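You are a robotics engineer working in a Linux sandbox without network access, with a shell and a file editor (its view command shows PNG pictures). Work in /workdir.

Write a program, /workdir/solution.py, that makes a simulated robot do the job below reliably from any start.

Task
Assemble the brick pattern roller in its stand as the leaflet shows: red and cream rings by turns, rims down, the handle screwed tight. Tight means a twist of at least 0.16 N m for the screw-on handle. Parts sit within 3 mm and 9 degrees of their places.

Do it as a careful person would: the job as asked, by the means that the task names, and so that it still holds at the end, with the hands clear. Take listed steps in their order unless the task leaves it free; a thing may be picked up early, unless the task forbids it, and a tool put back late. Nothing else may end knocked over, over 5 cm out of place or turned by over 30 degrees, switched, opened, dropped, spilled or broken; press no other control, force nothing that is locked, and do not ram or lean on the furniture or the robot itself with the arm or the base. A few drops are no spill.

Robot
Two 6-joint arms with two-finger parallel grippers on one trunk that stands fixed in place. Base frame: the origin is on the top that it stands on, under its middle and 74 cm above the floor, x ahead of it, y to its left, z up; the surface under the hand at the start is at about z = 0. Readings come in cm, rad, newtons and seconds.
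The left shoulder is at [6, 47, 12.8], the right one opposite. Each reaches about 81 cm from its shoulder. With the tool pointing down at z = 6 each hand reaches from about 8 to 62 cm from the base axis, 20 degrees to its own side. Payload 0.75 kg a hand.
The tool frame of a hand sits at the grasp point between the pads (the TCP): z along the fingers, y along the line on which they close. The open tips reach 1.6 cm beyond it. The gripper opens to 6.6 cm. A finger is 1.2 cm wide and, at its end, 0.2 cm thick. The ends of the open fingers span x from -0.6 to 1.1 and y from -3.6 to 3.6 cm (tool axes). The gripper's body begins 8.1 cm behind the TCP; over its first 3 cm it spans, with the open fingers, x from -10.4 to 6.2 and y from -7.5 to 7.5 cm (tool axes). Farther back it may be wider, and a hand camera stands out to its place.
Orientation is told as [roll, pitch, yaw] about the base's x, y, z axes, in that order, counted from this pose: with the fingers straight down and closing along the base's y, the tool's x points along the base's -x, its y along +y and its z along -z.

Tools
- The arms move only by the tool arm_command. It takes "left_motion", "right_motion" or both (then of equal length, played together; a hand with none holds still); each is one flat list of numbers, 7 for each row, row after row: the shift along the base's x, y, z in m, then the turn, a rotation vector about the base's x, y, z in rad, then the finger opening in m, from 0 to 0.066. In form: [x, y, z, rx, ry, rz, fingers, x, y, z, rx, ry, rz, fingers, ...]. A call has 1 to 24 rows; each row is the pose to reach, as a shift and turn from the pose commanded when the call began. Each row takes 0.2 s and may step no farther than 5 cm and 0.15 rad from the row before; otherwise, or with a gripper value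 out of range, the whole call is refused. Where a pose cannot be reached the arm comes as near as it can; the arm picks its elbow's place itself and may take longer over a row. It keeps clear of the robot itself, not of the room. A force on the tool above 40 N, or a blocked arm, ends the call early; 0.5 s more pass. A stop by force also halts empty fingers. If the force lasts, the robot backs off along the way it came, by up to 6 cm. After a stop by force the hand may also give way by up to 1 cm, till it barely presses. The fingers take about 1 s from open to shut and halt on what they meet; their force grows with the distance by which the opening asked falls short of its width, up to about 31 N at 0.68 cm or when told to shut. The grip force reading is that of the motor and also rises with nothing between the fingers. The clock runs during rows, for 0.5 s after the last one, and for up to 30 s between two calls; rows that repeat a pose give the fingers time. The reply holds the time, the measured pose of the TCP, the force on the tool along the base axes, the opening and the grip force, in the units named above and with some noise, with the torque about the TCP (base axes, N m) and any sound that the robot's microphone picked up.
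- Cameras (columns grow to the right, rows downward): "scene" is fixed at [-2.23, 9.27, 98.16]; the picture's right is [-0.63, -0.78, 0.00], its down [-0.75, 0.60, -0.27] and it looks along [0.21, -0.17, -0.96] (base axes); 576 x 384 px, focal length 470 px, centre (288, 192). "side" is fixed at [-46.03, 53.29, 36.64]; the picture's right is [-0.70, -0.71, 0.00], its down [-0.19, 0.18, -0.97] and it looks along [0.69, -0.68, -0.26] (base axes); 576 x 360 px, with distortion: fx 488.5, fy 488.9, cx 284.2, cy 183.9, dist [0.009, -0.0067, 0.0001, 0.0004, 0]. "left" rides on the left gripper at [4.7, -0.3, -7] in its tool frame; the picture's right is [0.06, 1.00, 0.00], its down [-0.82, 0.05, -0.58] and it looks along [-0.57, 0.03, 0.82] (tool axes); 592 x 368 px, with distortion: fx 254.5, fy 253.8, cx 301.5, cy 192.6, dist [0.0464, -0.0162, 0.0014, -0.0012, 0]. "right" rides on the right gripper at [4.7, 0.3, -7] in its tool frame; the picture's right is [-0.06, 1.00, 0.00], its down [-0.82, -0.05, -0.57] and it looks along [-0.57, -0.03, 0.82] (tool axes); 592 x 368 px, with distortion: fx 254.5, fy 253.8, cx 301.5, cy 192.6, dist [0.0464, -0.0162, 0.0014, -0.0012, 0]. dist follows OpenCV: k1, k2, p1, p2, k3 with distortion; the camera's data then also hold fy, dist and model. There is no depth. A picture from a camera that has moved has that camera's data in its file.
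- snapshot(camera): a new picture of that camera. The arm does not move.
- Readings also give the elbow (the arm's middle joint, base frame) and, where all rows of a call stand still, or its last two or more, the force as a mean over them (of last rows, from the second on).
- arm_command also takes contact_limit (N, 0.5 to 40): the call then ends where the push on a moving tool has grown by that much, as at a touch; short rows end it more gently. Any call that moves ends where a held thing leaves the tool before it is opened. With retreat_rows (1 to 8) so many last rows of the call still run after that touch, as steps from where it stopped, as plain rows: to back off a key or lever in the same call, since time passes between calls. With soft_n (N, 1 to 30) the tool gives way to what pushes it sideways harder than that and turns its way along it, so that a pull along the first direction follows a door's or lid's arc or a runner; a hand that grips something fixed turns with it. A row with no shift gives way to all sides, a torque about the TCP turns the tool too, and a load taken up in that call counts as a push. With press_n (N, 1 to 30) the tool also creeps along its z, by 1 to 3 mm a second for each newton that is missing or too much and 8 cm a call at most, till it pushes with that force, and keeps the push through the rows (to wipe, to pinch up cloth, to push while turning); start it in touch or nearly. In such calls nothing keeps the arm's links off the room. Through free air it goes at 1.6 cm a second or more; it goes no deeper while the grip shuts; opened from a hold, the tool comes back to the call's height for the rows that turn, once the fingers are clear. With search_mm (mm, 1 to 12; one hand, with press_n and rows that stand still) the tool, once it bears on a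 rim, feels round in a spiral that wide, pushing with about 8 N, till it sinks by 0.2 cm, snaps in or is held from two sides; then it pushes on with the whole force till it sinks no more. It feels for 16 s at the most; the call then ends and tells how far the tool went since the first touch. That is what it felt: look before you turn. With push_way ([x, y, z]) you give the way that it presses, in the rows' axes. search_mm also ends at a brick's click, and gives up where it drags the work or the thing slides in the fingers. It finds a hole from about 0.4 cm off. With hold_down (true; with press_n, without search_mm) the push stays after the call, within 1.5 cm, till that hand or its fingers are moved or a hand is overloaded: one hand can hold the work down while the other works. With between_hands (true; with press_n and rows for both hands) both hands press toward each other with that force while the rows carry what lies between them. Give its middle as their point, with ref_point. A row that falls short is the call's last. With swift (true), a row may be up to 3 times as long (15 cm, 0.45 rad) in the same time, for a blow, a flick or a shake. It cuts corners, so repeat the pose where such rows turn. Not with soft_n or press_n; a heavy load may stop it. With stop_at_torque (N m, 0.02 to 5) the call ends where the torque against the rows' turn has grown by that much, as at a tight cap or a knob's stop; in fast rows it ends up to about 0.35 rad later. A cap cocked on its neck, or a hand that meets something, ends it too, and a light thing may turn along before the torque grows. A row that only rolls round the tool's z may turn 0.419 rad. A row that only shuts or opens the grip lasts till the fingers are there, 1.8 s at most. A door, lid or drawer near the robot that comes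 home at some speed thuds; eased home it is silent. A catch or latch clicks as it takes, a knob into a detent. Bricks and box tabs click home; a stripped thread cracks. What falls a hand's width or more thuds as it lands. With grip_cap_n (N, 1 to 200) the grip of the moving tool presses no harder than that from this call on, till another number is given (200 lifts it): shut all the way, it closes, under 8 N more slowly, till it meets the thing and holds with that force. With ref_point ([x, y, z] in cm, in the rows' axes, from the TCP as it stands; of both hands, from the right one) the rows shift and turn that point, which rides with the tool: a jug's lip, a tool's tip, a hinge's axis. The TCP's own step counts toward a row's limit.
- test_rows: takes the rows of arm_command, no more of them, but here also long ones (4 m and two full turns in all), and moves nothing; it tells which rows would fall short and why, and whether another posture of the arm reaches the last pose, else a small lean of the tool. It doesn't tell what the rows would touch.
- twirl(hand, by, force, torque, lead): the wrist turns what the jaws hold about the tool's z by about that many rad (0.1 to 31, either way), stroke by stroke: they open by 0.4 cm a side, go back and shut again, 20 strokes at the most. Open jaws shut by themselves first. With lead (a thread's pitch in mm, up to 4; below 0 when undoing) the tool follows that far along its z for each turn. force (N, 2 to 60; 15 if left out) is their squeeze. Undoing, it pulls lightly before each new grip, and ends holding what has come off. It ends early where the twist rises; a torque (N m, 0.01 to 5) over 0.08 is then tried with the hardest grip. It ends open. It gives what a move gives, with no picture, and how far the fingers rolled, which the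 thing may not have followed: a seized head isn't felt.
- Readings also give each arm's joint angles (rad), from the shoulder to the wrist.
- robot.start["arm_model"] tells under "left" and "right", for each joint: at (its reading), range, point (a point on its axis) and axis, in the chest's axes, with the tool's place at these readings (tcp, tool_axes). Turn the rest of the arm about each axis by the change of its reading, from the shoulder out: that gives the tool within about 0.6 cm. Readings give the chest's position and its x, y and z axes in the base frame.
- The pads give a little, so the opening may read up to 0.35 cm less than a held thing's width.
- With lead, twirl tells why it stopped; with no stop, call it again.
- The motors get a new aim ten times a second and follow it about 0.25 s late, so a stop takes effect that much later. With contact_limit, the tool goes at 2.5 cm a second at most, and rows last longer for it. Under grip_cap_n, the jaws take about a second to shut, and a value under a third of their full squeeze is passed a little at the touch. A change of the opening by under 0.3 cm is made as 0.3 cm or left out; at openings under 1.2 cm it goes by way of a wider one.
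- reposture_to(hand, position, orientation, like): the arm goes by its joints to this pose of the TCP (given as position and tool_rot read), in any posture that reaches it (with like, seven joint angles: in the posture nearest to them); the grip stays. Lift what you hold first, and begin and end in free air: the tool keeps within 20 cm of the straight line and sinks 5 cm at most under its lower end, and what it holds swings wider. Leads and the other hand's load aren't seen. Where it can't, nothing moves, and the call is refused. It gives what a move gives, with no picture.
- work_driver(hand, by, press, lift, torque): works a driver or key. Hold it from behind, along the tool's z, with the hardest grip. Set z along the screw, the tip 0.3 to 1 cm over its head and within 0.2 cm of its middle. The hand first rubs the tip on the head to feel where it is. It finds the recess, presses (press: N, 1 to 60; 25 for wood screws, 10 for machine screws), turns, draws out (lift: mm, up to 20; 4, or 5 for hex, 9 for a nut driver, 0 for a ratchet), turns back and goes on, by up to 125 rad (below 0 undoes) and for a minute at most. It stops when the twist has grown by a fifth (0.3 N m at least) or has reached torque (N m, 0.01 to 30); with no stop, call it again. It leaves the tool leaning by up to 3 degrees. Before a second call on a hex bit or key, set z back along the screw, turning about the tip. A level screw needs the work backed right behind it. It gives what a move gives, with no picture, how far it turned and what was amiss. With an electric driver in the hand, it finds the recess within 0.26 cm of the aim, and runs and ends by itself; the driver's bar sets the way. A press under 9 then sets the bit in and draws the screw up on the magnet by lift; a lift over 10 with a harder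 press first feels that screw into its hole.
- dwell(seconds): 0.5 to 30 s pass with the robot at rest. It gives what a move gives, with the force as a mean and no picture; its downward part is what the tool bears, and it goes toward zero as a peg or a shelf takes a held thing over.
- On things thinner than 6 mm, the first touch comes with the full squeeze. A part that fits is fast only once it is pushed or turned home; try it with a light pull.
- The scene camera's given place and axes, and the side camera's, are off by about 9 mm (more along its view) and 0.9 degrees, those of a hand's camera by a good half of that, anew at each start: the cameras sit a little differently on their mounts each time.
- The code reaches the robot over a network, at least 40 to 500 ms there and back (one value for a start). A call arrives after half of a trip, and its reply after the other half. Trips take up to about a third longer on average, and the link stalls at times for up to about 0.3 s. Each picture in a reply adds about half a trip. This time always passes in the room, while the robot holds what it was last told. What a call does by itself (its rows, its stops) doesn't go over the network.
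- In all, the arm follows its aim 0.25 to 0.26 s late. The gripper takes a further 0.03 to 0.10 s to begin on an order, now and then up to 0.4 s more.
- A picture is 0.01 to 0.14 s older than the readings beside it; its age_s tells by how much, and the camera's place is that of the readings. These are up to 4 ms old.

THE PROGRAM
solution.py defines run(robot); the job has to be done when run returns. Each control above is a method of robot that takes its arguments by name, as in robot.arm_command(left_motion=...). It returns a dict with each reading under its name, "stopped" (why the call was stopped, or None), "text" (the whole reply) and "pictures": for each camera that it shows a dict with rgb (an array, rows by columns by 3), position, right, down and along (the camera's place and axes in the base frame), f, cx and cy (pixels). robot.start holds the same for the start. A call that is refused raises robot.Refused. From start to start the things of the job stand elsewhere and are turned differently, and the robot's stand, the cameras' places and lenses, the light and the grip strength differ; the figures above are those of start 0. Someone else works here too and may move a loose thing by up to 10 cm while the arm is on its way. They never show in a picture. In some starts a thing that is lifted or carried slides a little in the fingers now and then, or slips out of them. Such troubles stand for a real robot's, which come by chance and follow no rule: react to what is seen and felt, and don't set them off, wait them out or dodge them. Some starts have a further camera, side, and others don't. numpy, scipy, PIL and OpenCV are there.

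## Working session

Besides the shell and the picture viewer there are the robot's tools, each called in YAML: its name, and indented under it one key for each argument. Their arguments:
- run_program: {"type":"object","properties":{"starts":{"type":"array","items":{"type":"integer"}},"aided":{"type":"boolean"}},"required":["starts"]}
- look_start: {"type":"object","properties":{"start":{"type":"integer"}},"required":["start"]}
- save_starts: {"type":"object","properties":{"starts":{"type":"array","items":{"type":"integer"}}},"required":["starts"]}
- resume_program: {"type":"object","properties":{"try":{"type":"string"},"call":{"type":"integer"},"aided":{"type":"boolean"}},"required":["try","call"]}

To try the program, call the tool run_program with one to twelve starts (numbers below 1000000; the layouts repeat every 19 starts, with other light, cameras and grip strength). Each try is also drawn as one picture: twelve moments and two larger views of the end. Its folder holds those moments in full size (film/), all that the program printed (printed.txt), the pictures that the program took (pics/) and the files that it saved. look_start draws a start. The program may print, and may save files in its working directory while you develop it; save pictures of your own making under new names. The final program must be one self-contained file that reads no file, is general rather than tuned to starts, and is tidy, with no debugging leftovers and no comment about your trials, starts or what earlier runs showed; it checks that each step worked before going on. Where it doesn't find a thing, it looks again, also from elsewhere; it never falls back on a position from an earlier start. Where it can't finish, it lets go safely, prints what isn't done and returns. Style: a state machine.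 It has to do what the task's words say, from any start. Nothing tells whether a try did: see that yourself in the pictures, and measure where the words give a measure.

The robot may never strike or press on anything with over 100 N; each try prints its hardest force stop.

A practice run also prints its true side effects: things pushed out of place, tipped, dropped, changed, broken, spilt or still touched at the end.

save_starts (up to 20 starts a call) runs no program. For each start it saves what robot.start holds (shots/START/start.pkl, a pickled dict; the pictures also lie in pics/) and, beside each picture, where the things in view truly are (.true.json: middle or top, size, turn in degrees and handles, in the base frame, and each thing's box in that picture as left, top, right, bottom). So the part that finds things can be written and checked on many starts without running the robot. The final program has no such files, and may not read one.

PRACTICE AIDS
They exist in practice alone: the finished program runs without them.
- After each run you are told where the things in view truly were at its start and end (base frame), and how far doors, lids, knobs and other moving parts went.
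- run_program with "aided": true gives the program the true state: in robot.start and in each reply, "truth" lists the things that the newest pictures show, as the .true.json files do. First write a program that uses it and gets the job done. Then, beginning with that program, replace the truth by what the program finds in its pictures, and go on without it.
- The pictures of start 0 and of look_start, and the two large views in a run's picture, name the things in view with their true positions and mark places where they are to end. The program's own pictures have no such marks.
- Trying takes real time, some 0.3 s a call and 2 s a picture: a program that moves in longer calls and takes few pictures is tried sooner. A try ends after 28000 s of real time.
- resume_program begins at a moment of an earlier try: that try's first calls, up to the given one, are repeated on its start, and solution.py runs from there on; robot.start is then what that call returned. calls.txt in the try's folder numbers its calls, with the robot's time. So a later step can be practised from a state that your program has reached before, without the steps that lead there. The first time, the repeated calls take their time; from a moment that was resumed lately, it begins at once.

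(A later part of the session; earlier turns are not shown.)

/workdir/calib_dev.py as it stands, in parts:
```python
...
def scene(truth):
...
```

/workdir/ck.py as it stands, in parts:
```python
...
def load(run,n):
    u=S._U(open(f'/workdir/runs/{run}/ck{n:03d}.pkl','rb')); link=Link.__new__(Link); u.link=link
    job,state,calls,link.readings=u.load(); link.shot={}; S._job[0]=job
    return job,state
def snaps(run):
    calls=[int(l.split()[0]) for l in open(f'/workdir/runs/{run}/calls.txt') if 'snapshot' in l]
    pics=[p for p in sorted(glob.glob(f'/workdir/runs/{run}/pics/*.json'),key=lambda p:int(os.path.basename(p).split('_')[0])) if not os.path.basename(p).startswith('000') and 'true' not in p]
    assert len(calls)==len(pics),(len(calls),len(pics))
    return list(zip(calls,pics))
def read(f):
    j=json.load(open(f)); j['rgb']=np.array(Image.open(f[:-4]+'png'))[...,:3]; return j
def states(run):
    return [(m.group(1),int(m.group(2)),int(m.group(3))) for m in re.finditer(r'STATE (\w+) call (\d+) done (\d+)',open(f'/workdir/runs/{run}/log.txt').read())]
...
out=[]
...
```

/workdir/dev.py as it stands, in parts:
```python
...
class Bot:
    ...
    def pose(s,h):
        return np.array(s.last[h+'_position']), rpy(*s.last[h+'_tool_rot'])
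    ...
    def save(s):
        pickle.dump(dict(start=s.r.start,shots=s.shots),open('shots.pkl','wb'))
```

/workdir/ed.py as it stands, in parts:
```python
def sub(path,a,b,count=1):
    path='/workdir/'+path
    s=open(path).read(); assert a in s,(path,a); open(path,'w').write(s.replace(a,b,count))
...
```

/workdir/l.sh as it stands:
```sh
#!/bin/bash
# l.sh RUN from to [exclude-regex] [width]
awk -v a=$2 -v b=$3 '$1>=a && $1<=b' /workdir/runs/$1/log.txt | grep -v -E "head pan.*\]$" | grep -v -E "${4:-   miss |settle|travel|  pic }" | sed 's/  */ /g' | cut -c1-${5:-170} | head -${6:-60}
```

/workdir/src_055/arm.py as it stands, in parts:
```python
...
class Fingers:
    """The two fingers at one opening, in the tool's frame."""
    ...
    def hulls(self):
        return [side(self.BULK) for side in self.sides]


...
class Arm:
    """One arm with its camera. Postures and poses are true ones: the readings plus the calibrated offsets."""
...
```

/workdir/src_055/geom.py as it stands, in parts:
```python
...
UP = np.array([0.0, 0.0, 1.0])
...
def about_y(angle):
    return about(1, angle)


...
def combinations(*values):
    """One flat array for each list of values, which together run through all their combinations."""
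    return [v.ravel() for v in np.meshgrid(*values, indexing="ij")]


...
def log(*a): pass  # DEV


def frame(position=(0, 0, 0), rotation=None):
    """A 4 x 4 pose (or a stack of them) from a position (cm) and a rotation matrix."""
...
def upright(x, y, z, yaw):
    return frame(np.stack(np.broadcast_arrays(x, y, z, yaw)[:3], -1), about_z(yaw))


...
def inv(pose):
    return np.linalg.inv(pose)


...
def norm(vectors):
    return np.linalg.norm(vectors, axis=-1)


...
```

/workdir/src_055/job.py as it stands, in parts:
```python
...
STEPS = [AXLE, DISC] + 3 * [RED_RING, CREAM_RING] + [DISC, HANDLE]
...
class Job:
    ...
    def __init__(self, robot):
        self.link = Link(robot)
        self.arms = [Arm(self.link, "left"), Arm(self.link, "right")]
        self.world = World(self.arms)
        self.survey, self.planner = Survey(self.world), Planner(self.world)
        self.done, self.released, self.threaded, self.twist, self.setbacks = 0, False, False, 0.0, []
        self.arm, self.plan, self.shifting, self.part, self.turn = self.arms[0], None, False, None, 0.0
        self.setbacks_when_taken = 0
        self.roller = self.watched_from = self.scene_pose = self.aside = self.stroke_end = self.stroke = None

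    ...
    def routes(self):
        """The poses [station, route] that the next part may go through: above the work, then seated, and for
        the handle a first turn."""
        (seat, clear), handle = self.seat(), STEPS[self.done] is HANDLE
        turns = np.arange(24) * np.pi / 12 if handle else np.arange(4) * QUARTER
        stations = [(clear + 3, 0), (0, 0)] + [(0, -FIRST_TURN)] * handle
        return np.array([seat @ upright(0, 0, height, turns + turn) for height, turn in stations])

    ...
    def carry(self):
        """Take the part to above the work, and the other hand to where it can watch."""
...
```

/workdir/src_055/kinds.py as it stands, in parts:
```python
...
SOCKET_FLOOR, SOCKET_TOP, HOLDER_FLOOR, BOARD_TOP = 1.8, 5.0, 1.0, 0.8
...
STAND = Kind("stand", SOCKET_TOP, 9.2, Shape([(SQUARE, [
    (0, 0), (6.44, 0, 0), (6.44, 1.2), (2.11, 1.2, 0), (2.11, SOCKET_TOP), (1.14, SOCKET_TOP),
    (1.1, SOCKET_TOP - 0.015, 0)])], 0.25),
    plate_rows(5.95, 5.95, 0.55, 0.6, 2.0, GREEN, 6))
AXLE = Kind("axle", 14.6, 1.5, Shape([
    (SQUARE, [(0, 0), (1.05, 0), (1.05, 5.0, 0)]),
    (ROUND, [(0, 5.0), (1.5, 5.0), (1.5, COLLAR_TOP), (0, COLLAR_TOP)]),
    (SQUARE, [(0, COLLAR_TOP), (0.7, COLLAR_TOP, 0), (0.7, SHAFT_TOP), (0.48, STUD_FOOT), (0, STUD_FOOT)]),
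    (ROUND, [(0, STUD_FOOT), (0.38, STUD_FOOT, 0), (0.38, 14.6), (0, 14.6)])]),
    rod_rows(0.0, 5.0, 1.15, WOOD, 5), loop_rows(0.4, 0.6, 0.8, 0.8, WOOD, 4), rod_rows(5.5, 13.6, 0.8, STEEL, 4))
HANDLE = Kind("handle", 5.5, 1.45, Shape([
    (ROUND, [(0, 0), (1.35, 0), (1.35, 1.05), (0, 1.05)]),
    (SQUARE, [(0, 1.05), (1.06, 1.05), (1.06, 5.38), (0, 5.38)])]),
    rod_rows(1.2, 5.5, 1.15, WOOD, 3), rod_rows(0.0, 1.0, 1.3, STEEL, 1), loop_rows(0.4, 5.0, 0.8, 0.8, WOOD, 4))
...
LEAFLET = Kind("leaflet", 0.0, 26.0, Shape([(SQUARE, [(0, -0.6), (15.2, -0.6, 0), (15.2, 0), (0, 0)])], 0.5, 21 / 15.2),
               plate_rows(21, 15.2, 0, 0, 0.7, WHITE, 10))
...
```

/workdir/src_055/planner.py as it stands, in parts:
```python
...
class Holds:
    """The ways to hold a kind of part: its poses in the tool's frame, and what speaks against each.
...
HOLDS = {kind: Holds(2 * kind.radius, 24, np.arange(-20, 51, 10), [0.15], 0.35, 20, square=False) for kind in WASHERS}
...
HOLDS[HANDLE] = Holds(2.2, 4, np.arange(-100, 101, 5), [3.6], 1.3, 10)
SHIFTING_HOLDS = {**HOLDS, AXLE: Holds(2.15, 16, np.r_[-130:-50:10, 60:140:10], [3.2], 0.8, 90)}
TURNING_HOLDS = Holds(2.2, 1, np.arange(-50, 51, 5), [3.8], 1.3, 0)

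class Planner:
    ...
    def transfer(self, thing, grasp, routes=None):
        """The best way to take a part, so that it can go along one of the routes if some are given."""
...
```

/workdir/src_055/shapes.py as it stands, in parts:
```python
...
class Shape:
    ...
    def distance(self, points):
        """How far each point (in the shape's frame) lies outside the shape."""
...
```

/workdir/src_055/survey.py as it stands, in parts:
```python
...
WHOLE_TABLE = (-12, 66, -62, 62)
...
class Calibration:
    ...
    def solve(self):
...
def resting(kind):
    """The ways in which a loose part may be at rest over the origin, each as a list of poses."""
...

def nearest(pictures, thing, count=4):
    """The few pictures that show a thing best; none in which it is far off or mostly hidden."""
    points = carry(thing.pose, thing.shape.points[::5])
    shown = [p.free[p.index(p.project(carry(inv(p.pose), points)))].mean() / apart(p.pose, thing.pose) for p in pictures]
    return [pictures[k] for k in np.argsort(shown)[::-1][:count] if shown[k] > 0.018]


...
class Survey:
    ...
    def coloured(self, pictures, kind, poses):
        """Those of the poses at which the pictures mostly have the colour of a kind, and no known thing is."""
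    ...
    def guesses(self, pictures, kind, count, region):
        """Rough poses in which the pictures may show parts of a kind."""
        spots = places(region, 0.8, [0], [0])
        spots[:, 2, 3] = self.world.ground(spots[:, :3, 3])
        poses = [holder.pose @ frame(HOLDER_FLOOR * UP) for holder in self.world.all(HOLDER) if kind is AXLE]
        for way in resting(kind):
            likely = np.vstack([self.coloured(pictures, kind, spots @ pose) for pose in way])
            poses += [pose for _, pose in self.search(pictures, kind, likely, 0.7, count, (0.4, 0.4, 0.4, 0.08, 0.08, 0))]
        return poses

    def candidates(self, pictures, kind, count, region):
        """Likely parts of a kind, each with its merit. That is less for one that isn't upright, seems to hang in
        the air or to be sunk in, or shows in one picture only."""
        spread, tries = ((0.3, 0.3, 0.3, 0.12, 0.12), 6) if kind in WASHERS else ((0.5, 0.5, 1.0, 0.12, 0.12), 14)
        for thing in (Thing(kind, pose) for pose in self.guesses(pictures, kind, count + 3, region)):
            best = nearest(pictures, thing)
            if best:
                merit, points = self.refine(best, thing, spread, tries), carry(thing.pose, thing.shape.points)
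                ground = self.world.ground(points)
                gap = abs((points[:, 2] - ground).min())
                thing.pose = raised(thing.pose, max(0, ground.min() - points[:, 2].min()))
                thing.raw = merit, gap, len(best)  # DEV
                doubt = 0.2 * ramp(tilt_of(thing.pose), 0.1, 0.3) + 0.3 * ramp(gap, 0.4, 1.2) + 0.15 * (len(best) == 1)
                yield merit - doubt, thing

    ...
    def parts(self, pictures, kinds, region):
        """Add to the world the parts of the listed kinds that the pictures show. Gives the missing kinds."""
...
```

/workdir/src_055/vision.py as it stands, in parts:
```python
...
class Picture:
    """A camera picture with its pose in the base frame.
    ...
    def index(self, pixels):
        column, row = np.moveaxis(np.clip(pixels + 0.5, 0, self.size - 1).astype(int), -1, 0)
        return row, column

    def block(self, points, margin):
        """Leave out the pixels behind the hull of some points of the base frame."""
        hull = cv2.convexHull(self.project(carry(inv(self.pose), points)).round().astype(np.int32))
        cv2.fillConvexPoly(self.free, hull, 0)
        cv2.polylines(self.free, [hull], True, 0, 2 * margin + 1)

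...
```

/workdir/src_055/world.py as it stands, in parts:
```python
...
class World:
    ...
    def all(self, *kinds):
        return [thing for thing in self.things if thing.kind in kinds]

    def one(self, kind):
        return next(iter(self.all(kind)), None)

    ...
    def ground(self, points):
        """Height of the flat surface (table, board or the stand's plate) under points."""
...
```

```bash
cd /workdir; grep -E "TROUBLE|plan |TEXT|  part \* cream|gripped|rim |spots|STUNT" runs/055_start6000/log.txt | awk '$1>=770' | grep -v -E "head pan.*\]$" | sed 's/  */ /g' | cut -c1-190 | head -90
```

```text
781 STUNT drop cream ring [19.102 11.912 22.191]
782 TEXT arm_command heard: thud
798 TROUBLE the cream ring slipped out of the fingers -> check
809 TROUBLE the cream ring is not to be seen on the work -> look_round
886 part * cream ring 1.48 0.71 [24.2 29.1 1.1] 3
886 part * cream ring 1.12 0.51 [8. 8.6 0.4] 9
886 plan cream ring 4.7 left lean 30 [24.189 29.144 1.085] [ 0.612 0.168 1.939 0.163 1.497 -2.763]
912 gripped 4.43
913 rim cream ring [0.799 0.725]
952 plan red ring 5.4 left lean 30 [17.293 27.88 1.013] [ 0.464 -0.33 2.507 0.539 1.111 -1.992]
965 gripped 4.49
966 rim red ring [0.886 0.747]
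994 plan cream ring 5.5 left lean 30 [8.039 8.627 0.382] [ 1.129 -0.009 2.309 0.937 0.74 -1.617]
1007 TEXT arm_command stopped in row 1 (left hand): the held thing left the tool; the commanded pose is now the measured one
1007 gripped 0.0
1011 TROUBLE the fingers missed the cream ring -> look_round
1082 part * cream ring 0.99 0.55 [6.6 6.9 0.9] 22
1082 plan cream ring 5.7 left lean 20 [6.638 6.912 0.901] [ 1.085 0.184 2.083 0.899 1.03 -2.021]
1103 TROUBLE the cream ring is not as it was seen -> look_round
1173 part * cream ring 1.17 0.55 [6.8 7. 0.3] 8
1173 plan cream ring 10.5 left lean 40 [6.806 6.971 0.328] [ 1.036 0.333 1.948 0.894 1.221 -2.229]
1200 TEXT arm_command stopped in row 2 (left hand): the force on the tool passed its limit at 44 N (the readings are from after the stop); the commanded pose is now the measured one
1201 TROUBLE the fingers did not get round the cream ring -> choose
1201 TROUBLE no cream ring is within sight and reach -> look_round
1276 part * cream ring 1.14 0.48 [6.7 7. 0.3] 6
1276 TROUBLE no cream ring is within sight and reach -> look_round
1347 part * cream ring 1.10 0.53 [6.7 7.2 0.5] 13
1347 plan cream ring 14.6 left lean 40 [6.717 7.192 0.548] [ 1.212 -0.07 2.491 1.434 0.514 -1.678]
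1367 TEXT arm_command left hand out of reach, approached as far as the arm can: row 2 (row 2: the arm would meet the robot's body; short by 0.8 cm and 0.035 rad)
1368 TROUBLE the fingers did not get round the cream ring -> choose
1368 TROUBLE no cream ring is within sight and reach -> look_round
1434 part * cream ring 1.22 0.54 [6.9 7. 0.3] 7
1434 plan cream ring 17.0 left lean 20 [6.891 7.05 0.332] [ 1.267 0.318 1.731 0.456 1.267 -2.225]
1457 TEXT arm_command left hand out of reach, approached as far as the arm can: row 1 (row 1: the arm would meet the robot's body; short by 0.4 cm and 0.035 rad)
1459 TROUBLE the fingers did not get round the cream ring -> choose
1459 TROUBLE no cream ring is within sight and reach -> look_round
1541 part * cream ring 1.15 0.51 [6.8 7.1 0.3] 8
1541 TROUBLE no cream ring is within sight and reach -> look_round
1611 part * cream ring 1.16 0.52 [6.8 7.1 0.3] 8
1611 TROUBLE no cream ring is within sight and reach -> look_round
1695 part * cream ring 1.14 0.49 [6.8 7.1 0.3] 6
1695 TROUBLE no cream ring is within sight and reach -> look_round
1770 part * cream ring 1.18 0.53 [6.8 7.1 0.4] 9
1770 TROUBLE no cream ring is within sight and reach -> look_round
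1929 part * cream ring 0.98 0.51 [6.7 6.9 0.8] 19
1929 plan cream ring 7.3 left lean 20 [6.657 6.895 0.766] [1.103 0.203 2.037 0.804 1.041 0.992]
1949 gripped 4.43
1951 rim cream ring [0.765 0.89 ]
1951 TROUBLE the cream ring lay rim up -> turn_over
1960 plan cream ring 2.7 right lean 20 [24.804 -9.138 26.59 ] [ 0.411 -0.084 2.187 1.602 1.517 2.609]
1974 gripped 4.43
1976 rim cream ring [0.732 0.657]
1996 TEXT arm_command right hand out of reach, approached as far as the arm can: row 11 (row 11: joint 6 at its end (1 is at the shoulder); short by 0.4 cm and 0.017 rad)
1996 STUNT drop cream ring [25.327 -9.118 35.005]
1997 TEXT arm_command heard: thud
2018 TROUBLE the cream ring slipped out of the fingers -> check
2030 TROUBLE the cream ring is not to be seen on the work -> look_round
2121 part * cream ring 1.19 0.50 [34.9 -1.9 0.2] 5
2121 plan cream ring 4.7 left lean 20 [34.914 -1.87 0.204] [ 1.157 0.5 1.429 -0.341 0.894 0.89 ]
2143 gripped 4.43
2144 rim cream ring [0.701 0.788]
2144 TROUBLE the cream ring lay rim up -> turn_over
2144 spots 600 80 [(7.191168900325526, 430), (7.204994755910095, 404), (7.347953625847532, 414)] [[ 0. 0. 1. ] [30. 5.475 0.15 ]]
```

```bash
cd /workdir; ls runs/055_start6000 | grep -v -E "^(ck|o[0-9]|s[0-9])" ; ./l.sh 055_start6000 1173 1202 "  pic " 190 40; echo; ./l.sh 055_start6003 240 295 "  pic " 190 50
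```

```text
calls.txt
film
film.png
log.txt
pics
printed.txt
raw.pkl
solution.py
survey.pkl
1173 miss right [ 15. 7. -11. -2. 7. 9.] lead [ -2. -24. -0. 6. -4. 5.]
1173 leaflet [(2.21, ([45.649, 0.884, 13.642])), (1.34, ([44.812, 14.964, 14.007])), (1.34, ([ 46.074, -20.416, 13.787])), (1.03, ([ 44.984, -34.637, 13.146]))]
1173 holder [0.15, 0.13, 0.49, 0.18]
1173 part * end disc 1.52 0.75 [ 23.5 -14.7 1. ] 1
1173 part * handle 1.23 0.63 [ 11.2 -23.7 1.1] 1
1173 part * cream ring 1.17 0.55 [6.8 7. 0.3] 8
1173 part handle 0.71 0.44 [ 48.1 -31.9 0.3] 12
1173 STATE choose call 648 done 7
1173 STATE pick call 648 done 7
1173 plan cream ring 10.5 left lean 40 [6.806 6.971 0.328] [ 1.036 0.333 1.948 0.894 1.221 -2.229]
1173 travel left height 0 margin 0.00 True [ 1.036 0.333 1.948 0.894 1.221 -2.229]
1191 miss left [ 5. -0. -12. 3. -0. 6.] lead [ 2. -3. -17. 6. -4. -3.]
1191 look cream ring 1.29 0.73 [ 0.63 0.299 0.125 0.061 -0.092 -0.021]
1192 miss left [ 2. 4. -8. 4. -1. -0.] lead [ 2. -3. -0. -2. -4. 5.]
1192 settle 0 [-0.102 0.277 0.008 -0.004 -0.002 0.002]
1192 look cream ring 1.30 0.75 [ 0.145 0.028 0.027 0.009 -0.014 0.01 ]
1194 miss left [-24. -14. -6. 16. 14. -25.] lead [ 1. -5. 5. 6. -4. -3.]
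1194 settle 0 [-0.088 0.566 -1.126 -0.028 -0.018 0.012]
1195 miss left [18. -4. -7. -3. 2. 5.] lead [ 18. -24. -17. -5. 5. 5.]
1196 miss left [ -6. -18. -0. 15. 7. -30.] lead [ 6. 2. 10. -5. -13. 15.]
1196 settle 1 [-0.54 0.293 -0.687 -0.02 -0.013 0.03 ]
1197 miss left [ 9. 10. -9. 9. 11. -30.] lead [ -2. 11. -12. -2. 3. 2.]
1198 miss left [ -6. -14. -6. 9. 12. -28.] lead [ 11. 6. 10. -12. -18. 23.]
1198 settle 2 [-0.49 0.328 -0.673 -0.014 -0.012 0.032]
1199 miss left [11. -4. 3. 2. -8. -5.] lead [ -9. -22. -5. -8. -4. 23.]
1200 TEXT arm_command stopped in row 2 (left hand): the force on the tool passed its limit at 44 N (the readings are from after the stop); the commanded pose is now the measured one
1200 settle end [-0.152 0.353 -0.938 -0.024 -0.005 0.037]
1201 miss left [-12. 8. 8. -14. -3. 29.] lead [-16. -20. -7. -10. 1. 23.]
1201 TROUBLE the fingers did not get round the cream ring -> choose
1201 STATE choose call 661 done 7
1201 TROUBLE no cream ring is within sight and reach -> look_round
1201 STATE look_round call 661 done 7
1201 travel left height 0 margin 0.00 True [ 0.25 -0.75 2. 0. 1.5 0.25]

273 miss left [ 0. 0. -3. 4. -2. -4.] lead [ 2. -3. -0. 6. -4. 5.]
273 look axle 1.43 0.78 [-0.076 -0.09 -0.326 -0.009 0.012 0.018]
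274 miss left [ 1. -3. -4. 2. -7. 2.] lead [ 2. -3. -17. 6. -4. -3.]
274 settle 0 [ 0.096 0.194 0.061 -0. 0.004 0.002]
274 look axle 1.39 0.76 [ 0.046 0.062 0.066 0.01 -0.001 0.008]
276 miss left [-12. -15. 13. -6. -4. 18.] lead [ 2. -1. -14. 5. 1. -4.]
276 settle 0 [ 0.228 0.125 -0.54 0.001 0.009 -0.017]
276 miss left [ 6. -9. 2. 8. -4. -27.] lead [ -2. -24. -0. -2. 5. -17.]
278 TEXT arm_command stopped in row 2 (left hand): the force on the tool passed its limit at 40 N (the readings are from after the stop); the commanded pose is now the measured one
278 settle 1 [ 0.026 0.46 -0.604 -0.012 0.001 -0.008]
279 miss left [ 2. 5. 2. -2. 0. -20.] lead [ -6. -20. -2. -8. 7. 5.]
279 TROUBLE the fingers did not get round the axle -> choose
279 STATE choose call 121 done 0
279 STATE pick call 121 done 0
279 plan axle 14.1 left lean 75 [15.712 -7.52 1.439] [ 1.149 0.179 2.132 1.329 0.758 -0.252]
279 travel left height 36 margin -0.26 True [ 1.149 0.179 2.132 1.329 0.758 -0.252]
291 miss left [ 7. 10. 4. 5. 7. 9.] lead [10. 6. -2. 9. 4. 2.]
291 look axle 0.48 0.28 [ 0.39 -0.406 0.405 -0.089 -0.062 -0.158]
293 miss left [ 3. -0. 7. 8. -8. -5.] lead [ 2. -3. -0. 6. -4. -3.]
293 TROUBLE the axle is not as it was seen -> look_round
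293 STATE look_round call 126 done 0
293 travel left height 0 margin 0.00 True [ 0.25 -0.75 2. 0. 1.5 0.25]
```

```bash
cd /workdir; cat > t30.py <<'E'
import glob,re,numpy as np
rows=[]
for f in sorted(glob.glob('runs/0[345]*/log.txt')):
    L=open(f).read().split('\n')
    for i,l in enumerate(L):
        if ' at grasp' in l or 'did not get round' in l:
            j=i-1; S=[]
            while j>0 and not re.match(r'\d+ look ',L[j]):
                m=re.match(r'\d+\s+settle (\w+) \[(.*)\]',L[j])
                if m: S.append(np.array(m.group(2).split(),float))
                j-=1
            g=[x for x in L[i:i+12] if 'TROUBLE' in x]
            if S: rows.append((f[5:18],l.split()[0],S[::-1],g[0][:60] if g else ''))
m0=np.array([np.linalg.norm(r[2][0][:3]) for r in rows]); z0=np.array([r[2][0][2] for r in rows])
print(len(rows),np.percentile(m0,[50,90,99]),np.percentile(z0,[1,10,50,90,99]))
for r in rows:
    if max(np.linalg.norm(s[:3]) for s in r[2])>0.55: print(r[0],r[1],[tuple(np.round(s[:3],1).tolist()) for s in r[2]],r[3])
E
python t30.py | cut -c1-200
```

```text
1086 [0.12710425 0.24994896 1.31155449] [-1.18015 -0.1425  -0.024    0.0785   0.17915]
040_start3005 532 [(-0.0, 0.1, -0.6)] 532 TROUBLE the fingers did not get round the red ring -> ch
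040_start3006 886 [(0.4, 0.3, 0.1), (0.1, -0.0, 0.1)] 890 TROUBLE the cream ring lay rim up -> turn_over
052_start5026 831 [(0.1, 0.2, -2.0)] 831 TROUBLE the fingers did not get round the red ring -> ch
052_start5026 838 [(0.0, -0.0, -2.4)] 838 TROUBLE the fingers did not get round the red ring -> ch
052_start5026 843 [(0.1, -0.0, -2.3)] 843 TROUBLE the fingers did not get round the red ring -> ch
052_start5026 849 [(-0.0, -0.0, -2.3)] 849 TROUBLE the fingers did not get round the red ring -> ch
052_start5026 855 [(0.0, 0.1, -2.0)] 855 TROUBLE the fingers did not get round the red ring -> ch
052_start5026 861 [(0.0, -0.0, -2.3)] 861 TROUBLE the fingers did not get round the red ring -> ch
052_start5026 867 [(-0.0, 0.1, -2.3)] 867 TROUBLE the fingers did not get round the red ring -> ch
054_start5026 591 [(0.2, 0.1, -2.3)] 591 TROUBLE the fingers did not get round the red ring -> ch
055_start6000 1201 [(-0.1, 0.6, -1.1), (-0.5, 0.3, -0.7), (-0.5, 0.3, -0.7), (-0.2, 0.4, -0.9)] 1201 TROUBLE the fingers did not get round the cream ring ->
055_start6000 1368 [(-0.6, 0.3, -3.1)] 1368 TROUBLE the fingers did not get round the cream ring ->
055_start6000 1459 [(0.0, -0.4, -1.5)] 1459 TROUBLE the fingers did not get round the cream ring ->
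055_start6000 1947 [(-0.1, -0.8, -1.5), (0.1, -1.0, -1.3), (0.3, -0.2, -0.7), (0.3, -0.1, -0.7)] 1951 TROUBLE the cream ring lay rim up -> turn_over
055_start6003 279 [(0.2, 0.1, -0.5), (0.0, 0.5, -0.6)] 279 TROUBLE the fingers did not get round the axle -> choose
055_start6004 291 [(-0.0, 0.0, -0.4), (-0.0, 0.3, -0.4), (-0.3, 0.6, -0.5), (0.0, 0.1, -0.4)] 
055_start6009 286 [(0.2, 0.2, -0.5), (0.2, 0.1, -0.4), (0.1, 0.0, -0.5), (0.1, 0.1, -0.4)] 
```

```bash
cd /workdir; cat > t31.py <<'E'
import glob,os,sys
from PIL import Image
ims=[]
for r,box in (('6001',None),('6002',None),('6008',None)):
    P=sorted(glob.glob(f'runs/055_start{r}/pics/*scene.png'),key=lambda p:int(os.path.basename(p).split('_')[0]))
    im=Image.open(P[3 if r!='6002' else -1]).convert('RGB'); ims.append(im)
W=Image.new('RGB',(576*3,384))
for k,im in enumerate(ims): W.paste(im,(576*k,0))
W.save('v/d055.png')
E
python t31.py
```

```text
(no output)
```

View /workdir/v/d055.png

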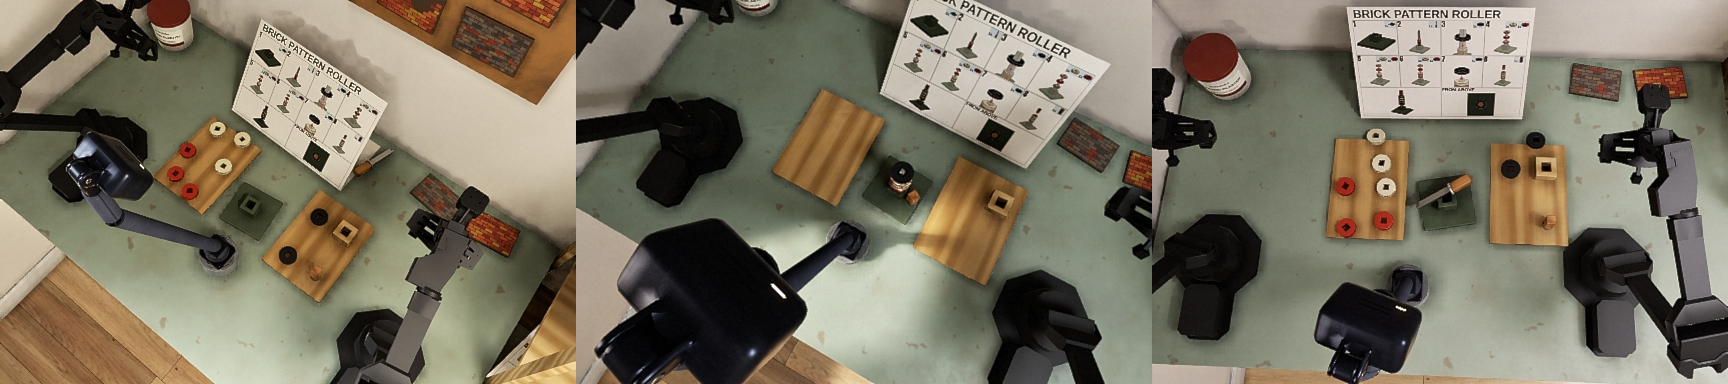

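```bash
cd /workdir; grep -E "TROUBLE|plan |  part .*handle|STUNT" runs/055_start6002/log.txt | awk '$1>=1300' | sed 's/  */ /g' | cut -c1-150 | head -40; echo;  grep -E "TROUBLE|plan |  part .*axle|STUNT" runs/055_start6001/log.txt | sed 's/  */ /g' | cut -c1-150 | head -60
```

```text
1380 part * handle 1.30 0.65 [16.7 -8.5 1.2] 1
1380 part handle 1.03 0.66 [41.3 1.6 0.3] 11
1380 TROUBLE no handle is within sight and reach -> look_round
1440 part * handle 1.15 0.55 [16.6 -8.7 1.5] 1
1440 TROUBLE no handle is within sight and reach -> look_round
1514 part * handle 1.12 0.55 [16.7 -8.4 1.3] 3
1514 part handle 0.77 0.52 [41.1 0.4 0.3] 14
1514 TROUBLE no handle is within sight and reach -> look_round
1584 part * handle 1.14 0.54 [16.7 -8.6 1.6] 2
1584 TROUBLE no handle is within sight and reach -> look_round
1658 part * handle 1.18 0.60 [16.7 -8.6 1.4] 2
1658 TROUBLE no handle is within sight and reach -> look_round
1728 part * handle 1.23 0.65 [16.6 -8.7 1.5] 1
1728 TROUBLE no handle is within sight and reach -> look_round
1797 part handle 0.75 0.41 [15.8 -9.7 1.3] 15
1891 TROUBLE no handle is within sight and reach -> look_round
1970 part handle 0.74 0.46 [16.5 -9.2 1.4] 8
2071 part * handle 1.34 0.67 [16.6 -8.6 1.2] 1
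2071 TROUBLE no handle is within sight and reach -> look_round
2150 part * handle 1.27 0.63 [16.6 -8.7 1.6] 1
2150 TROUBLE no handle is within sight and reach -> look_round
2219 part * handle 1.26 0.67 [16.6 -8.6 1.3] 1
2219 part handle 1.25 0.66 [16.6 -8.6 1.3] 1
2219 TROUBLE no handle is within sight and reach -> look_round
2426 part * handle 1.25 0.61 [16.5 -8.7 1.5] 1
2426 TROUBLE no handle is within sight and reach -> look_round
2503 part * handle 1.29 0.68 [16.6 -8.6 1.4] 1
2503 part handle 0.75 0.41 [41.8 1.4 0.2] 0
2503 TROUBLE no handle is within sight and reach -> look_round
2570 part * handle 1.16 0.59 [16.6 -8.7 1.5] 1
2570 TROUBLE no handle is within sight and reach -> look_round
2649 part * handle 1.27 0.64 [16.7 -8.6 1.5] 1
2649 TROUBLE no handle is within sight and reach -> look_round
2722 part * handle 1.25 0.63 [16.6 -8.5 1.3] 0
2722 part handle 0.77 0.48 [41.3 0.8 0.2] 10
2722 TROUBLE no handle is within sight and reach -> look_round

66 part * axle 0.97 0.70 [ 32.7 -31.5 1.4] 87
66 plan axle 7.5 right lean 45 [ 32.691 -31.523 1.365] [-0.377 0.064 2.283 0.709 1.233 0.808]
131 STUNT drop axle [ 29.95 -23.887 22.016]
149 TROUBLE the axle slipped out of the fingers -> check
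164 TROUBLE the axle is not to be seen on the work -> look_round
346 part * axle 0.98 0.61 [ 42.5 -14.5 2.6] 96
346 part axle 0.72 0.50 [ 42.5 -14.4 1.8] 80
346 TROUBLE no axle is within sight and reach -> look_round
539 part * axle 1.08 0.70 [ 42.6 -14.4 2.1] 95
539 part axle 0.85 0.54 [ 42.4 -13.9 1.8] 84
539 TROUBLE no axle is within sight and reach -> look_round
795 part * axle 1.04 0.65 [ 42.9 -13.8 1.7] 92
795 part axle 1.00 0.65 [ 43.1 -13.6 1.4] 88
795 TROUBLE no axle is within sight and reach -> look_round
1020 part * axle 1.11 0.69 [ 42.7 -14.4 2.2] 95
1020 part axle 0.83 0.54 [ 43.1 -14.4 1.6] 82
1020 TROUBLE no axle is within sight and reach -> look_round
1107 part * axle 1.04 0.68 [ 42.3 -14.5 2.7] 96
1107 part axle 0.81 0.51 [ 42.8 -14.3 1.2] 80
1107 TROUBLE no axle is within sight and reach -> look_round
1342 part * axle 1.09 0.68 [ 42.6 -14.4 2.2] 95
1342 part axle 1.08 0.67 [ 42.7 -14.4 2.2] 95
1342 TROUBLE no axle is within sight and reach -> look_round
1620 part * axle 1.10 0.67 [ 42.7 -14.4 2.3] 95
1620 part axle 0.79 0.50 [ 42.7 -14.1 1.5] 79
1620 TROUBLE no axle is within sight and reach -> look_round
1873 part * axle 1.04 0.66 [ 42.6 -14.5 2.1] 95
1873 part axle 0.96 0.60 [ 42.2 -14.3 2. ] 93
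1873 TROUBLE no axle is within sight and reach -> look_round
2151 part * axle 1.12 0.71 [ 42.8 -14.3 1.9] 94
2151 part axle 0.93 0.62 [ 43.3 -13.8 1.3] 84
2151 TROUBLE no axle is within sight and reach -> look_round
2249 part * axle 1.06 0.68 [ 42.7 -14.5 2.2] 96
2249 TROUBLE no axle is within sight and reach -> look_round
2574 part * axle 1.08 0.67 [ 42.8 -14.5 2. ] 95
2574 part axle 1.08 0.67 [ 42.8 -14.5 2. ] 95
2574 TROUBLE no axle is within sight and reach -> look_round
2677 part * axle 0.84 0.59 [ 42.6 -14. 1.6] 78
2677 plan axle 14.4 right lean 75 [ 42.559 -13.964 1.619] [ 0.436 0.347 1.624 0.426 0.894 -2.549]
2723 TROUBLE the way to the stand is blocked -> find_stand
2723 TROUBLE the way to the stand is blocked -> find_stand
2723 TROUBLE the way to the stand is blocked -> find_stand
2723 TROUBLE the way to the stand is blocked -> find_stand
```

```bash
cd /workdir; cat src/vision.py
```

```text
from shapes import *

WOOD, RED, CREAM, GREEN, BLACK, STEEL, WHITE = range(7)
CHANCE = np.random.default_rng(0)


def ramp(value, low, high):
    return np.clip((value - low) / (high - low), 0, 1)


class Picture:
    """A camera picture with its pose in the base frame.

    In a search, things count in full up to near cm from the camera, and less beyond.
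    """

    def __init__(self, data, near=28.0):
        self.data, self.near, rgb = data, near, data["rgb"].astype(np.float32)
        self.rgb = data["rgb"]  # DEV
        self.size = np.array(rgb.shape[1::-1])
        self.focal, self.centre = np.array([data["f"], data.get("fy", data["f"])]), np.array([data["cx"], data["cy"]])
        self.distortion = data.get("dist", np.zeros(5))
        self.pose = frame(data["position"], axes_from(data["along"], data["right"]))
        self.tone = cv2.GaussianBlur((rgb / 255) ** 0.7, (0, 0), 0.7)
        self.grain = max(0.003, np.median(np.linalg.norm(self.tone[:, 2:] - self.tone[:, :-2], axis=2)) * 0.6)
        self.free = np.pad(np.ones(np.array(rgb.shape[:2]) - 8, np.uint8), 4)
        red, green, blue = np.moveaxis(np.log(cv2.GaussianBlur(rgb, (0, 0), 0.9) + 6), 2, 0)
        redness, warmth = red - green, red - blue
        self.redness = redness.astype(np.float16)
        light = np.maximum(red, green) - np.percentile(green, 85)
        self.colours = (255 * np.stack([
            ramp(warmth, 0.4, 0.55) * ramp(redness, 0.9, 0.7) * ramp(redness, 0.0, 0.1),
            ramp(redness, 0.6, 0.9),
            ramp(light, -0.8, -0.4) * ramp(warmth, 0.65, 0.5) * ramp(warmth, 0.0, 0.1),
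            ramp(green - blue, 0.08, 0.17) * ramp(redness, 0.12, 0.03) * ramp(light, -0.25, -0.55),
            ramp(light, -0.7, -1.1) * ramp(np.abs(warmth), 0.55, 0.35) * ramp(2 * green - red - blue, 0.4, 0.25),
            ramp(np.abs(warmth), 1.0, 0.4) * ramp(light, -2.0, -1.6),
            ramp(light, -0.8, -0.4) * ramp(np.abs(warmth), 0.4, 0.25) * ramp(redness, -0.1, -0.03)], -1)).astype(np.uint8)

    def suits(self, index, colour):
        """How well (0 to 1) some pixels suit a colour."""
        return self.colours[index + (colour,)] / 255

    def project(self, points):
        """Pixels of points given in the camera's frame."""
        depth = np.maximum(points[..., 2], 1e-3)
        x, y = np.clip(points[..., 0] / depth, -1.7, 1.7), np.clip(points[..., 1] / depth, -1.7, 1.7)
        k1, k2, p1, p2, k3 = self.distortion
        r = x * x + y * y
        gain = 1 + r * (k1 + r * (k2 + r * k3)) + 2 * (p1 * y + p2 * x)
        return np.stack([x * gain + p2 * r, y * gain + p1 * r], -1) * self.focal + self.centre

    def index(self, pixels):
        column, row = np.moveaxis(np.clip(pixels + 0.5, 0, self.size - 1).astype(int), -1, 0)
        return row, column

    def block(self, points, margin):
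        """Leave out the pixels behind the hull of some points of the base frame."""
        hull = cv2.convexHull(self.project(carry(inv(self.pose), points)).round().astype(np.int32))
        cv2.fillConvexPoly(self.free, hull, 0)
        cv2.polylines(self.free, [hull], True, 0, 2 * margin + 1)

    def nearest_edges(self, pixels, normals, reach):
        """How far along each normal the likeliest edge lies (px), and how clear it is (0 to 1)."""
        offsets = np.arange(-reach - 1, reach + 1.01, 0.5)
        line = pixels[:, None] + offsets[None, :, None] * normals[:, None]
        beside = (normals[:, ::-1] * (-1, 1))[:, None]
        profile = sum(cv2.remap(self.tone, (line + k * beside).astype(np.float32), None, cv2.INTER_LINEAR,
                                borderMode=cv2.BORDER_REPLICATE) for k in (-1, 0, 1)) / 3
        slope = np.linalg.norm(profile[:, 2:] - profile[:, :-2], axis=2)
        inner, offsets = slope[:, 1:-1], offsets[2:-2]
        peaks = (inner >= slope[:, :-2]) & (inner > slope[:, 2:])
        merit = peaks * inner / (inner + 4 * self.grain) * np.exp(-0.5 * (offsets / (0.6 * reach)) ** 2)
        best, rows = merit.argmax(1), np.arange(len(pixels))
        before, top, after = (slope[rows, best + k] for k in range(3))
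        shift = 0.25 * (before - after) / np.minimum(before - 2 * top + after, -1e-9)
        clear = (merit[rows, best] > 0) * top ** 2 / (top ** 2 + (3 * self.grain) ** 2)
        return offsets[best] + np.clip(shift, -0.25, 0.25), clear


class Pattern:
    """A rough outline for searching: spots where a colour on the inside meets something else on the outside.

    A row holds a point, the outline's direction there, how far the outline bulges out from the point, how
    deep the colour goes in, and the colour.
    """

    def __init__(self, *rows):
        self.rows = np.vstack(rows)

    def placed(self, pose):
        return np.hstack([carry(pose, self.rows[:, :3]), self.rows[:, 3:6] @ pose[:3, :3].T, self.rows[:, 6:]])

    def score(self, pictures, poses, gap, others=()):
        """How well (0 to 1) the pictures show the pattern at each pose, sampled gap cm to both sides of it."""
        bulge, depth, colour = self.rows[:, 6:7], self.rows[:, 7:8], self.rows[:, 8].astype(int)
        total, count = np.full(len(poses), 0.05), np.full(len(poses), 0.2)
        for picture in pictures:
            for start in range(0, len(poses), 2000):
                part = slice(start, start + 2000)
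                local = inv(picture.pose) @ poses[part]
                turn = np.swapaxes(local[:, :3, :3], 1, 2)
                points = self.rows[:, :3] @ turn + local[:, None, :3, 3]
                outward = np.cross(points, self.rows[:, 3:6] @ turn)
                outward /= np.linalg.norm(outward, axis=2, keepdims=True)
                inside = picture.index(picture.project(points + outward * (bulge - np.minimum(gap, depth))))
                outside = picture.index(picture.project(points + outward * (bulge + gap)))
                seen = picture.free[inside] & picture.free[outside]
                for other, place in others:
                    to_other = inv(place) @ picture.pose
                    seen &= ~other.hides(carry(to_other, points.reshape(-1, 3)), to_other[:3, 3]).reshape(seen.shape)
                contrast = np.where(colour == WOOD, np.maximum(picture.redness[inside] - picture.redness[outside], 0) ** 2,
                                    ((picture.tone[inside] - picture.tone[outside]) ** 2).sum(2))
                weight = (picture.near / np.maximum(picture.near, norm(local[:, :3, 3]))) ** 2
                match = np.sqrt(picture.suits(inside, colour) * contrast / (contrast + 0.012))
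                total[part] += weight * (seen * match).mean(1)
                count[part] += weight * seen.mean(1)
        return (total / count) ** 2

    def polish(self, pictures, pose, spread, gaps, tries=300):
        """The best pose near a guess, by drawing ever closer round the best of many tries; with its score."""
        middle, scatter = np.zeros(6), np.diag(np.square(spread))
        for gap in gaps:
            steps = CHANCE.multivariate_normal(middle, scatter, tries)
            scores = self.score(pictures, nudge(pose, steps), gap)
            best = steps[np.argsort(-scores)[:max(12, tries // 25)]]
            middle, scatter = best.mean(0), np.cov(best.T) + 0.1 * scatter
        pose = nudge(pose, middle)
        return pose, self.score(pictures, pose[None], gaps[-1])[0]


def loop_rows(radius, z, bulge, depth, colour, count, way=1):
    angle = np.linspace(0, 2 * np.pi, count, endpoint=False)
    return [(radius * c, radius * s, z, -way * s, way * c, 0, bulge, depth, colour)
            for c, s in zip(np.cos(angle), np.sin(angle))]


def line_rows(a, b, bulge, depth, colour, count):
    a, b = np.array(a, float), np.array(b, float)
    return [(*(a + (b - a) * (k + 0.5) / count), *unit(b - a), bulge, depth, colour) for k in range(count)]


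def rod_rows(z0, z1, half, colour, count):
    return sum((line_rows((0, 0, a), (0, 0, b), half, 0.8 * half, colour, count) for a, b in ((z0, z1), (z1, z0))), [])


def plate_rows(half_x, half_y, z, bulge, depth, colour, count):
    corners = [(half_x, -half_y, z), (half_x, half_y, z), (-half_x, half_y, z), (-half_x, -half_y, z)]
    return sum((line_rows(corners[k - 1], corners[k], bulge, depth, colour, count) for k in range(4)), [])


def edge_terms(picture, shape, pose, reach, others):
    """For a shape's visible edges: how a step of its pose moves them (px), how far off they are, how clear
    they are and how much they count."""
    local = inv(picture.pose) @ pose
    points, tangents, weights = shape.outline(inv(local)[:3, 3])
    near = carry(local, points)
    pixels = picture.project(near)
    seen = (picture.free[picture.index(pixels)] > 0) & (near[:, 2] > 2)
    for other, place in others:
        seen &= ~other.hides(carry(inv(place) @ pose, points), (inv(place) @ picture.pose)[:3, 3], 0.08)
    if not seen.any():
        return np.zeros((0, 9))
    points, tangents, weights, near, pixels = (a[seen] for a in (points, tangents, weights, near, pixels))
    slopes = np.stack([picture.project(near + 1e-3 * axis) - pixels for axis in local[:3, :3].T], -1) / 1e-3
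    along = (slopes @ tangents[..., None])[..., 0]
    length = np.linalg.norm(along, axis=1) + 1e-9
    normals = along[:, ::-1] * (1, -1) / length[:, None]
    offsets, clear = picture.nearest_edges(pixels, normals, reach)
    pull = (normals[:, None] @ slopes)[:, 0]
    picture.drawn = pixels  # DEV
    return np.column_stack([pull, np.cross(points, pull), offsets, clear,
                            weights * np.minimum(1, length * shape.spacing / 3)])


def fit(pictures, shape, guess, spread, others=(), reaches=(6, 4, 3, 2, 2), start=None):
    """Pull a shape's edges onto those in the pictures, from a guess that is good to about spread (cm, rad).

    Gives the pose, the share of its edges that the pictures bear out, and its information matrix.
    """
    pose, prior = guess if start is None else start, np.diag(1 / np.square(spread))
    for reach in reaches:
        terms = np.vstack([edge_terms(picture, shape, pose, reach, others) for picture in pictures])
        pull, offsets, clear, weights = terms[:, :6], terms[:, 6], terms[:, 7], terms[:, 8]
        step, back = np.zeros(6), step_between(pose, guess)
        for _ in range(4):
            trust = weights * clear / (1 + (3 * (offsets - pull @ step) / reach) ** 2)
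            information = pull.T @ (pull * trust[:, None]) + prior
            step = np.linalg.solve(information, pull.T @ (trust * offsets) + prior @ back)
        pose = nudge(pose, step)
    borne = weights * clear * np.exp(-0.5 * ((offsets - pull @ step) / 0.8) ** 2)
    return pose, borne.sum() / (weights.sum() + 3), information


def best_fit(pictures, shape, guess, spread, others=(), tries=16):
    """Like fit, but from many starts round the guess and then round the best pose so far."""
    best = fit(pictures, shape, guess, spread, others)
    for k in range(tries):
        start = nudge(guess if k < tries / 2 else best[0], CHANCE.normal(size=6) * spread * (1 if k < tries / 2 else 0.5))
        found = fit(pictures, shape, guess, spread, others, (8, 5, 3, 2), start)
        best = max(best, found, key=lambda item: item[1] - 0.004 * np.sum((step_between(guess, item[0]) / spread) ** 2))
    return fit(pictures, shape, guess, spread, others, (3, 2, 2), best[0])


def seek(pictures, shape, guess, spread, others=()):
    """Like best_fit, and if that finds little, once more and farther out."""
    near = best_fit(pictures, shape, guess, spread, others, 10)
    if near[1] > 0.55:
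        return near
    far = best_fit(pictures, shape, guess, 3 * spread, others, 30)
    return far if far[1] > near[1] + 0.1 else near
```

```bash
cd /workdir; export OMP_NUM_THREADS=1; cat > t32.py <<'E'
from ck import *
for run,kind in (('055_start6001',AXLE),('055_start6002',HANDLE)):
    st=[n for s,n,d in states(run) if s=='choose' and d==STEPS.index(kind)][1:6]
    for n in st:
        job,_=load(run,n)
        for t in job.world.all(kind):
            G={'H':HOLDS[kind],'S':SHIFTING_HOLDS[kind]}
            if kind is AXLE: G['tip']=Holds(1.4,16,np.arange(-130,131,10),[8,9.5,11,12.5],0.6,90)
            else: G['top']=Holds(2.2,16,np.arange(-100,101,10),[3.6,4.6],0.8,10)
            print(run,n,t.pose[:3,3].round(1),t.pose[:3,2].round(2),{k:round(float(job.planner.transfer(t,g).cost),1) for k,g in G.items()},round(float(job.planner.transfer(t,HOLDS[kind],job.routes()).cost),1))
    print(job.world.one(STAND).pose[:3,3],job.world.one(LEAFLET).pose[:3,3])
E
python t32.py
```

```text
055_start6001 157 [ 42.5 -14.5   2.6] [ 0.96 -0.27 -0.1 ] {'H': inf, 'S': inf, 'tip': inf} inf
055_start6001 238 [ 42.6 -14.4   2.1] [ 0.96 -0.28 -0.08] {'H': inf, 'S': inf, 'tip': inf} inf
055_start6001 341 [ 42.9 -13.8   1.7] [ 0.95 -0.31 -0.03] {'H': inf, 'S': inf, 'tip': inf} inf
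055_start6001 437 [ 42.7 -14.4   2.2] [ 0.96 -0.28 -0.09] {'H': inf, 'S': inf, 'tip': inf} inf
055_start6001 477 [ 42.3 -14.5   2.7] [ 0.96 -0.27 -0.1 ] {'H': inf, 'S': inf, 'tip': inf} inf
[16.213  2.141 -0.068] [45.096  6.654 13.719]
055_start6002 825 [16.7 -8.5  1.2] [-0.02  0.01  1.  ] {'H': inf, 'S': inf, 'top': 10.0} inf
055_start6002 864 [16.6 -8.7  1.5] [-0.01 -0.01  1.  ] {'H': inf, 'S': inf, 'top': 9.3} inf
055_start6002 903 [16.7 -8.4  1.3] [-0.04 -0.03  1.  ] {'H': inf, 'S': inf, 'top': 9.8} inf
055_start6002 942 [16.7 -8.6  1.6] [-0.03 -0.02  1.  ] {'H': inf, 'S': inf, 'top': 8.8} inf
055_start6002 983 [16.7 -8.6  1.4] [-0.02  0.02  1.  ] {'H': inf, 'S': inf, 'top': 9.7} inf
[17.559 -4.135  0.076] [45.784 -8.924 13.844]
```

```bash
cd /workdir; cat ed.py; grep -E "TROUBLE|  part .*axle|STUNT|STATE" runs/055_start6008/log.txt | sed 's/  */ /g' | cut -c1-150 | head -24; sed -n 1,119p src/shapes.py | grep -n "def \|class "
```

```text
def sub(path,a,b,count=1):
    path='/workdir/'+path
    s=open(path).read(); assert a in s,(path,a); open(path,'w').write(s.replace(a,b,count))
def between(path,a,b,new):
    """replace from the start of a up to (not including) b; b=None: to the end"""
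    path='/workdir/'+path
    s=open(path).read(); i=s.index(a); j=s.index(b,i) if b else len(s); open(path,'w').write(s[:i]+new+s[j:])
0 STATE get_bearings call 0 done 0
66 part * axle 1.06 0.67 [ 39.2 -22.4 1. ] 47
66 part axle 0.97 0.63 [ 38.8 -22.5 0.8] 47
66 part axle 0.74 0.50 [ 38.8 -22.3 1. ] 71
66 STATE choose call 45 done 0
66 STATE pick call 45 done 0
106 STATE inspect call 53 done 0
120 STUNT drop axle [ 23.383 -12. 7.586]
123 STATE carry call 59 done 0
129 STATE insert call 61 done 0
133 TROUBLE the axle slipped out of the fingers -> check
133 STATE check call 64 done 0
137 TROUBLE the axle is not to be seen on the work -> look_round
137 STATE look_round call 67 done 0
307 STATE check call 147 done 0
344 TROUBLE the axle is not to be seen on the work -> look_round
344 STATE look_round call 152 done 0
519 STATE check call 231 done 0
553 TROUBLE the axle is not to be seen on the work -> look_round
553 STATE look_round call 235 done 0
751 part axle 0.71 0.46 [ 57.4 -57.6 0.2] 8
751 STATE check call 332 done 0
793 TROUBLE the axle is not to be seen on the work -> look_round
793 STATE look_round call 337 done 0
6:class Shape:
14:    def __init__(self, pieces, spacing=0.2, aspect=1.0, bore=0.0):
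24:    def joined(self, other, height):
29:    def _add_piece(self, kind, profile):
45:    def _add_rim(self, kind, half, z, before, after, weight):
57:    def _add_line(self, a, b, first, second, weight):
64:    def hides(self, points, eye, margin=0.0):
88:    def distance(self, points):
98:    def outline(self, eye):
```

```bash
cd /workdir; export OMP_NUM_THREADS=1; cat > e.py <<'E'
from ed import *
sub('src/job.py','''        self.setbacks_when_taken = 0
        self.roller = self.watched_from = self.scene_pose''','''        self.setbacks_when_taken, self.watched_from = 0, 0.0
        self.roller = self.scene_pose''')
sub('src/planner.py','''SHIFTING_HOLDS = {**HOLDS, AXLE: Holds(2.15, 16, np.r_[-130:-50:10, 60:140:10], [3.2], 0.8, 90)}
''','''SHIFTING_HOLDS = {**HOLDS, AXLE: Holds(2.15, 16, np.r_[-130:-50:10, 60:140:10], [3.2], 0.8, 90),
                  HANDLE: Holds(2.2, 16, np.arange(-100, 101, 10), [3.6, 4.6], 0.8, 10)}
''')
sub('src/survey.py','''def nearest(pictures''','''def propped(stand):
    """The poses in which the axle may lie across the stand's socket, or lean on it."""
    heading, tilt, aside, along = combinations(np.arange(32) * np.pi / 16, np.linspace(1.0, 2.2, 7), range(-2, 3), range(2, 13))
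    above = upright(0, 0, SOCKET_TOP + 0.9 + 2.1 * np.abs(np.cos(tilt)), heading)
    return stand.pose @ above @ frame(np.outer(aside, (0, 0.8, 0)), about_y(tilt)) @ frame(-np.outer(along, UP))


def nearest(pictures''')
sub('src/survey.py','''        for way in resting(kind):
            likely = np.vstack([self.coloured(pictures, kind, spots @ pose) for pose in way])
            poses +=''','''        ways = [np.vstack([self.coloured(pictures, kind, spots @ pose) for pose in way]) for way in resting(kind)]
        if kind is AXLE and region == WHOLE_TABLE:
            ways.append(self.coloured(pictures, kind, propped(self.world.one(STAND))))
        for likely in ways:
            poses +=''')
sub('src/survey.py','''                ground = self.world.ground(points)
                gap = abs((points[:, 2] - ground).min())
''','''                ground, stand = self.world.ground(points), self.world.one(STAND)
                gap = abs(min((points[:, 2] - ground).min(), stand.shape.distance(carry(inv(stand.pose), points)).min()))
''')
E
python e.py; python build.py; cat > t33.py <<'E'
from ck import *
import pickle,sys
run=sys.argv[1]; S_=snaps(run); ST=states(run)
st=pickle.load(open(f'/workdir/runs/{run}/survey.pkl','rb'))['start']
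class L: readings=st
fresh={s:Arm(L,s) for s in ('left','right')}
for k in [k for k,(s,n,d) in enumerate(ST) if s=='look_round'][:int(sys.argv[2])]:
    first,last=ST[k][1],ST[k+1][1]
    job,_=load(run,last); w=job.world
    w.things=[t for t in w.things if t.kind is not AXLE]
    pics=[]
    for c,f in S_:
        if first<c<=last and 'scene' not in f:
            arm=job.arms['right' in f]; p=Picture(read(f))
            q=arm.chain.solve(p.pose@inv(fresh[arm.side].mount))[0]
            tool=arm.chain.tool(q+arm.offsets); p.pose=tool@arm.mount
            for hull in Fingers(6.6).hulls(): p.block(carry(tool,hull),3)
            pics.append(p)
    out.clear()
    missing=job.survey.parts(pics,[AXLE],WHOLE_TABLE)
    print(first,len(pics),[m.name for m in missing]); print('\n'.join(out))
    for t in w.all(AXLE):
        print('  raw',t.raw,'plan',job.planner.transfer(t,HOLDS[AXLE],job.routes()).cost,job.planner.transfer(t,SHIFTING_HOLDS[AXLE]).cost, t.pose[:3,2:].T.round(2))
E
time python t33.py 055_start6008 3
```

```text
2103 lines
67 35 []
  part * axle 0.99 0.59 [ 26.  -13.2   7.2] 101
  part  axle 0.96 0.59 [ 26.  -13.3   7.4] 100
  raw (1.1916653495820744, 0.3086107768086128, 4) plan 10.842717579271268 1.8664754380455268 [[ -0.47   0.86  -0.19]
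 [ 25.97 -13.24   7.18]]
152 36 []
  part * axle 1.21 0.70 [ 25.8 -13.5   7.9] 102
  part  axle 1.20 0.70 [ 25.8 -13.5   7.9] 102
  part  axle 1.17 0.68 [ 25.8 -13.5   8.1] 103
  part  axle 1.14 0.67 [ 25.9 -13.5   7.7] 99
  raw (1.406911429766684, 0.21306794103840912, 4) plan 10.179556050370042 2.2869272082738377 [[ -0.46   0.86  -0.21]
 [ 25.82 -13.53   7.91]]
235 42 []
  part * axle 1.00 0.64 [ 25.8 -13.4   7.3] 101
  part  axle 0.86 0.50 [ 25.3 -13.7   9.3] 114
  part  axle 0.72 0.48 [ 25.3 -12.6   7.3] 103
  raw (1.1995101896844975, 0.23261308690734772, 4) plan 11.309070025271993 2.151427534586589 [[ -0.47   0.86  -0.19]
 [ 25.83 -13.36   7.31]]
real	1m31.833s
user	1m30.973s
sys	0m0.261s
```

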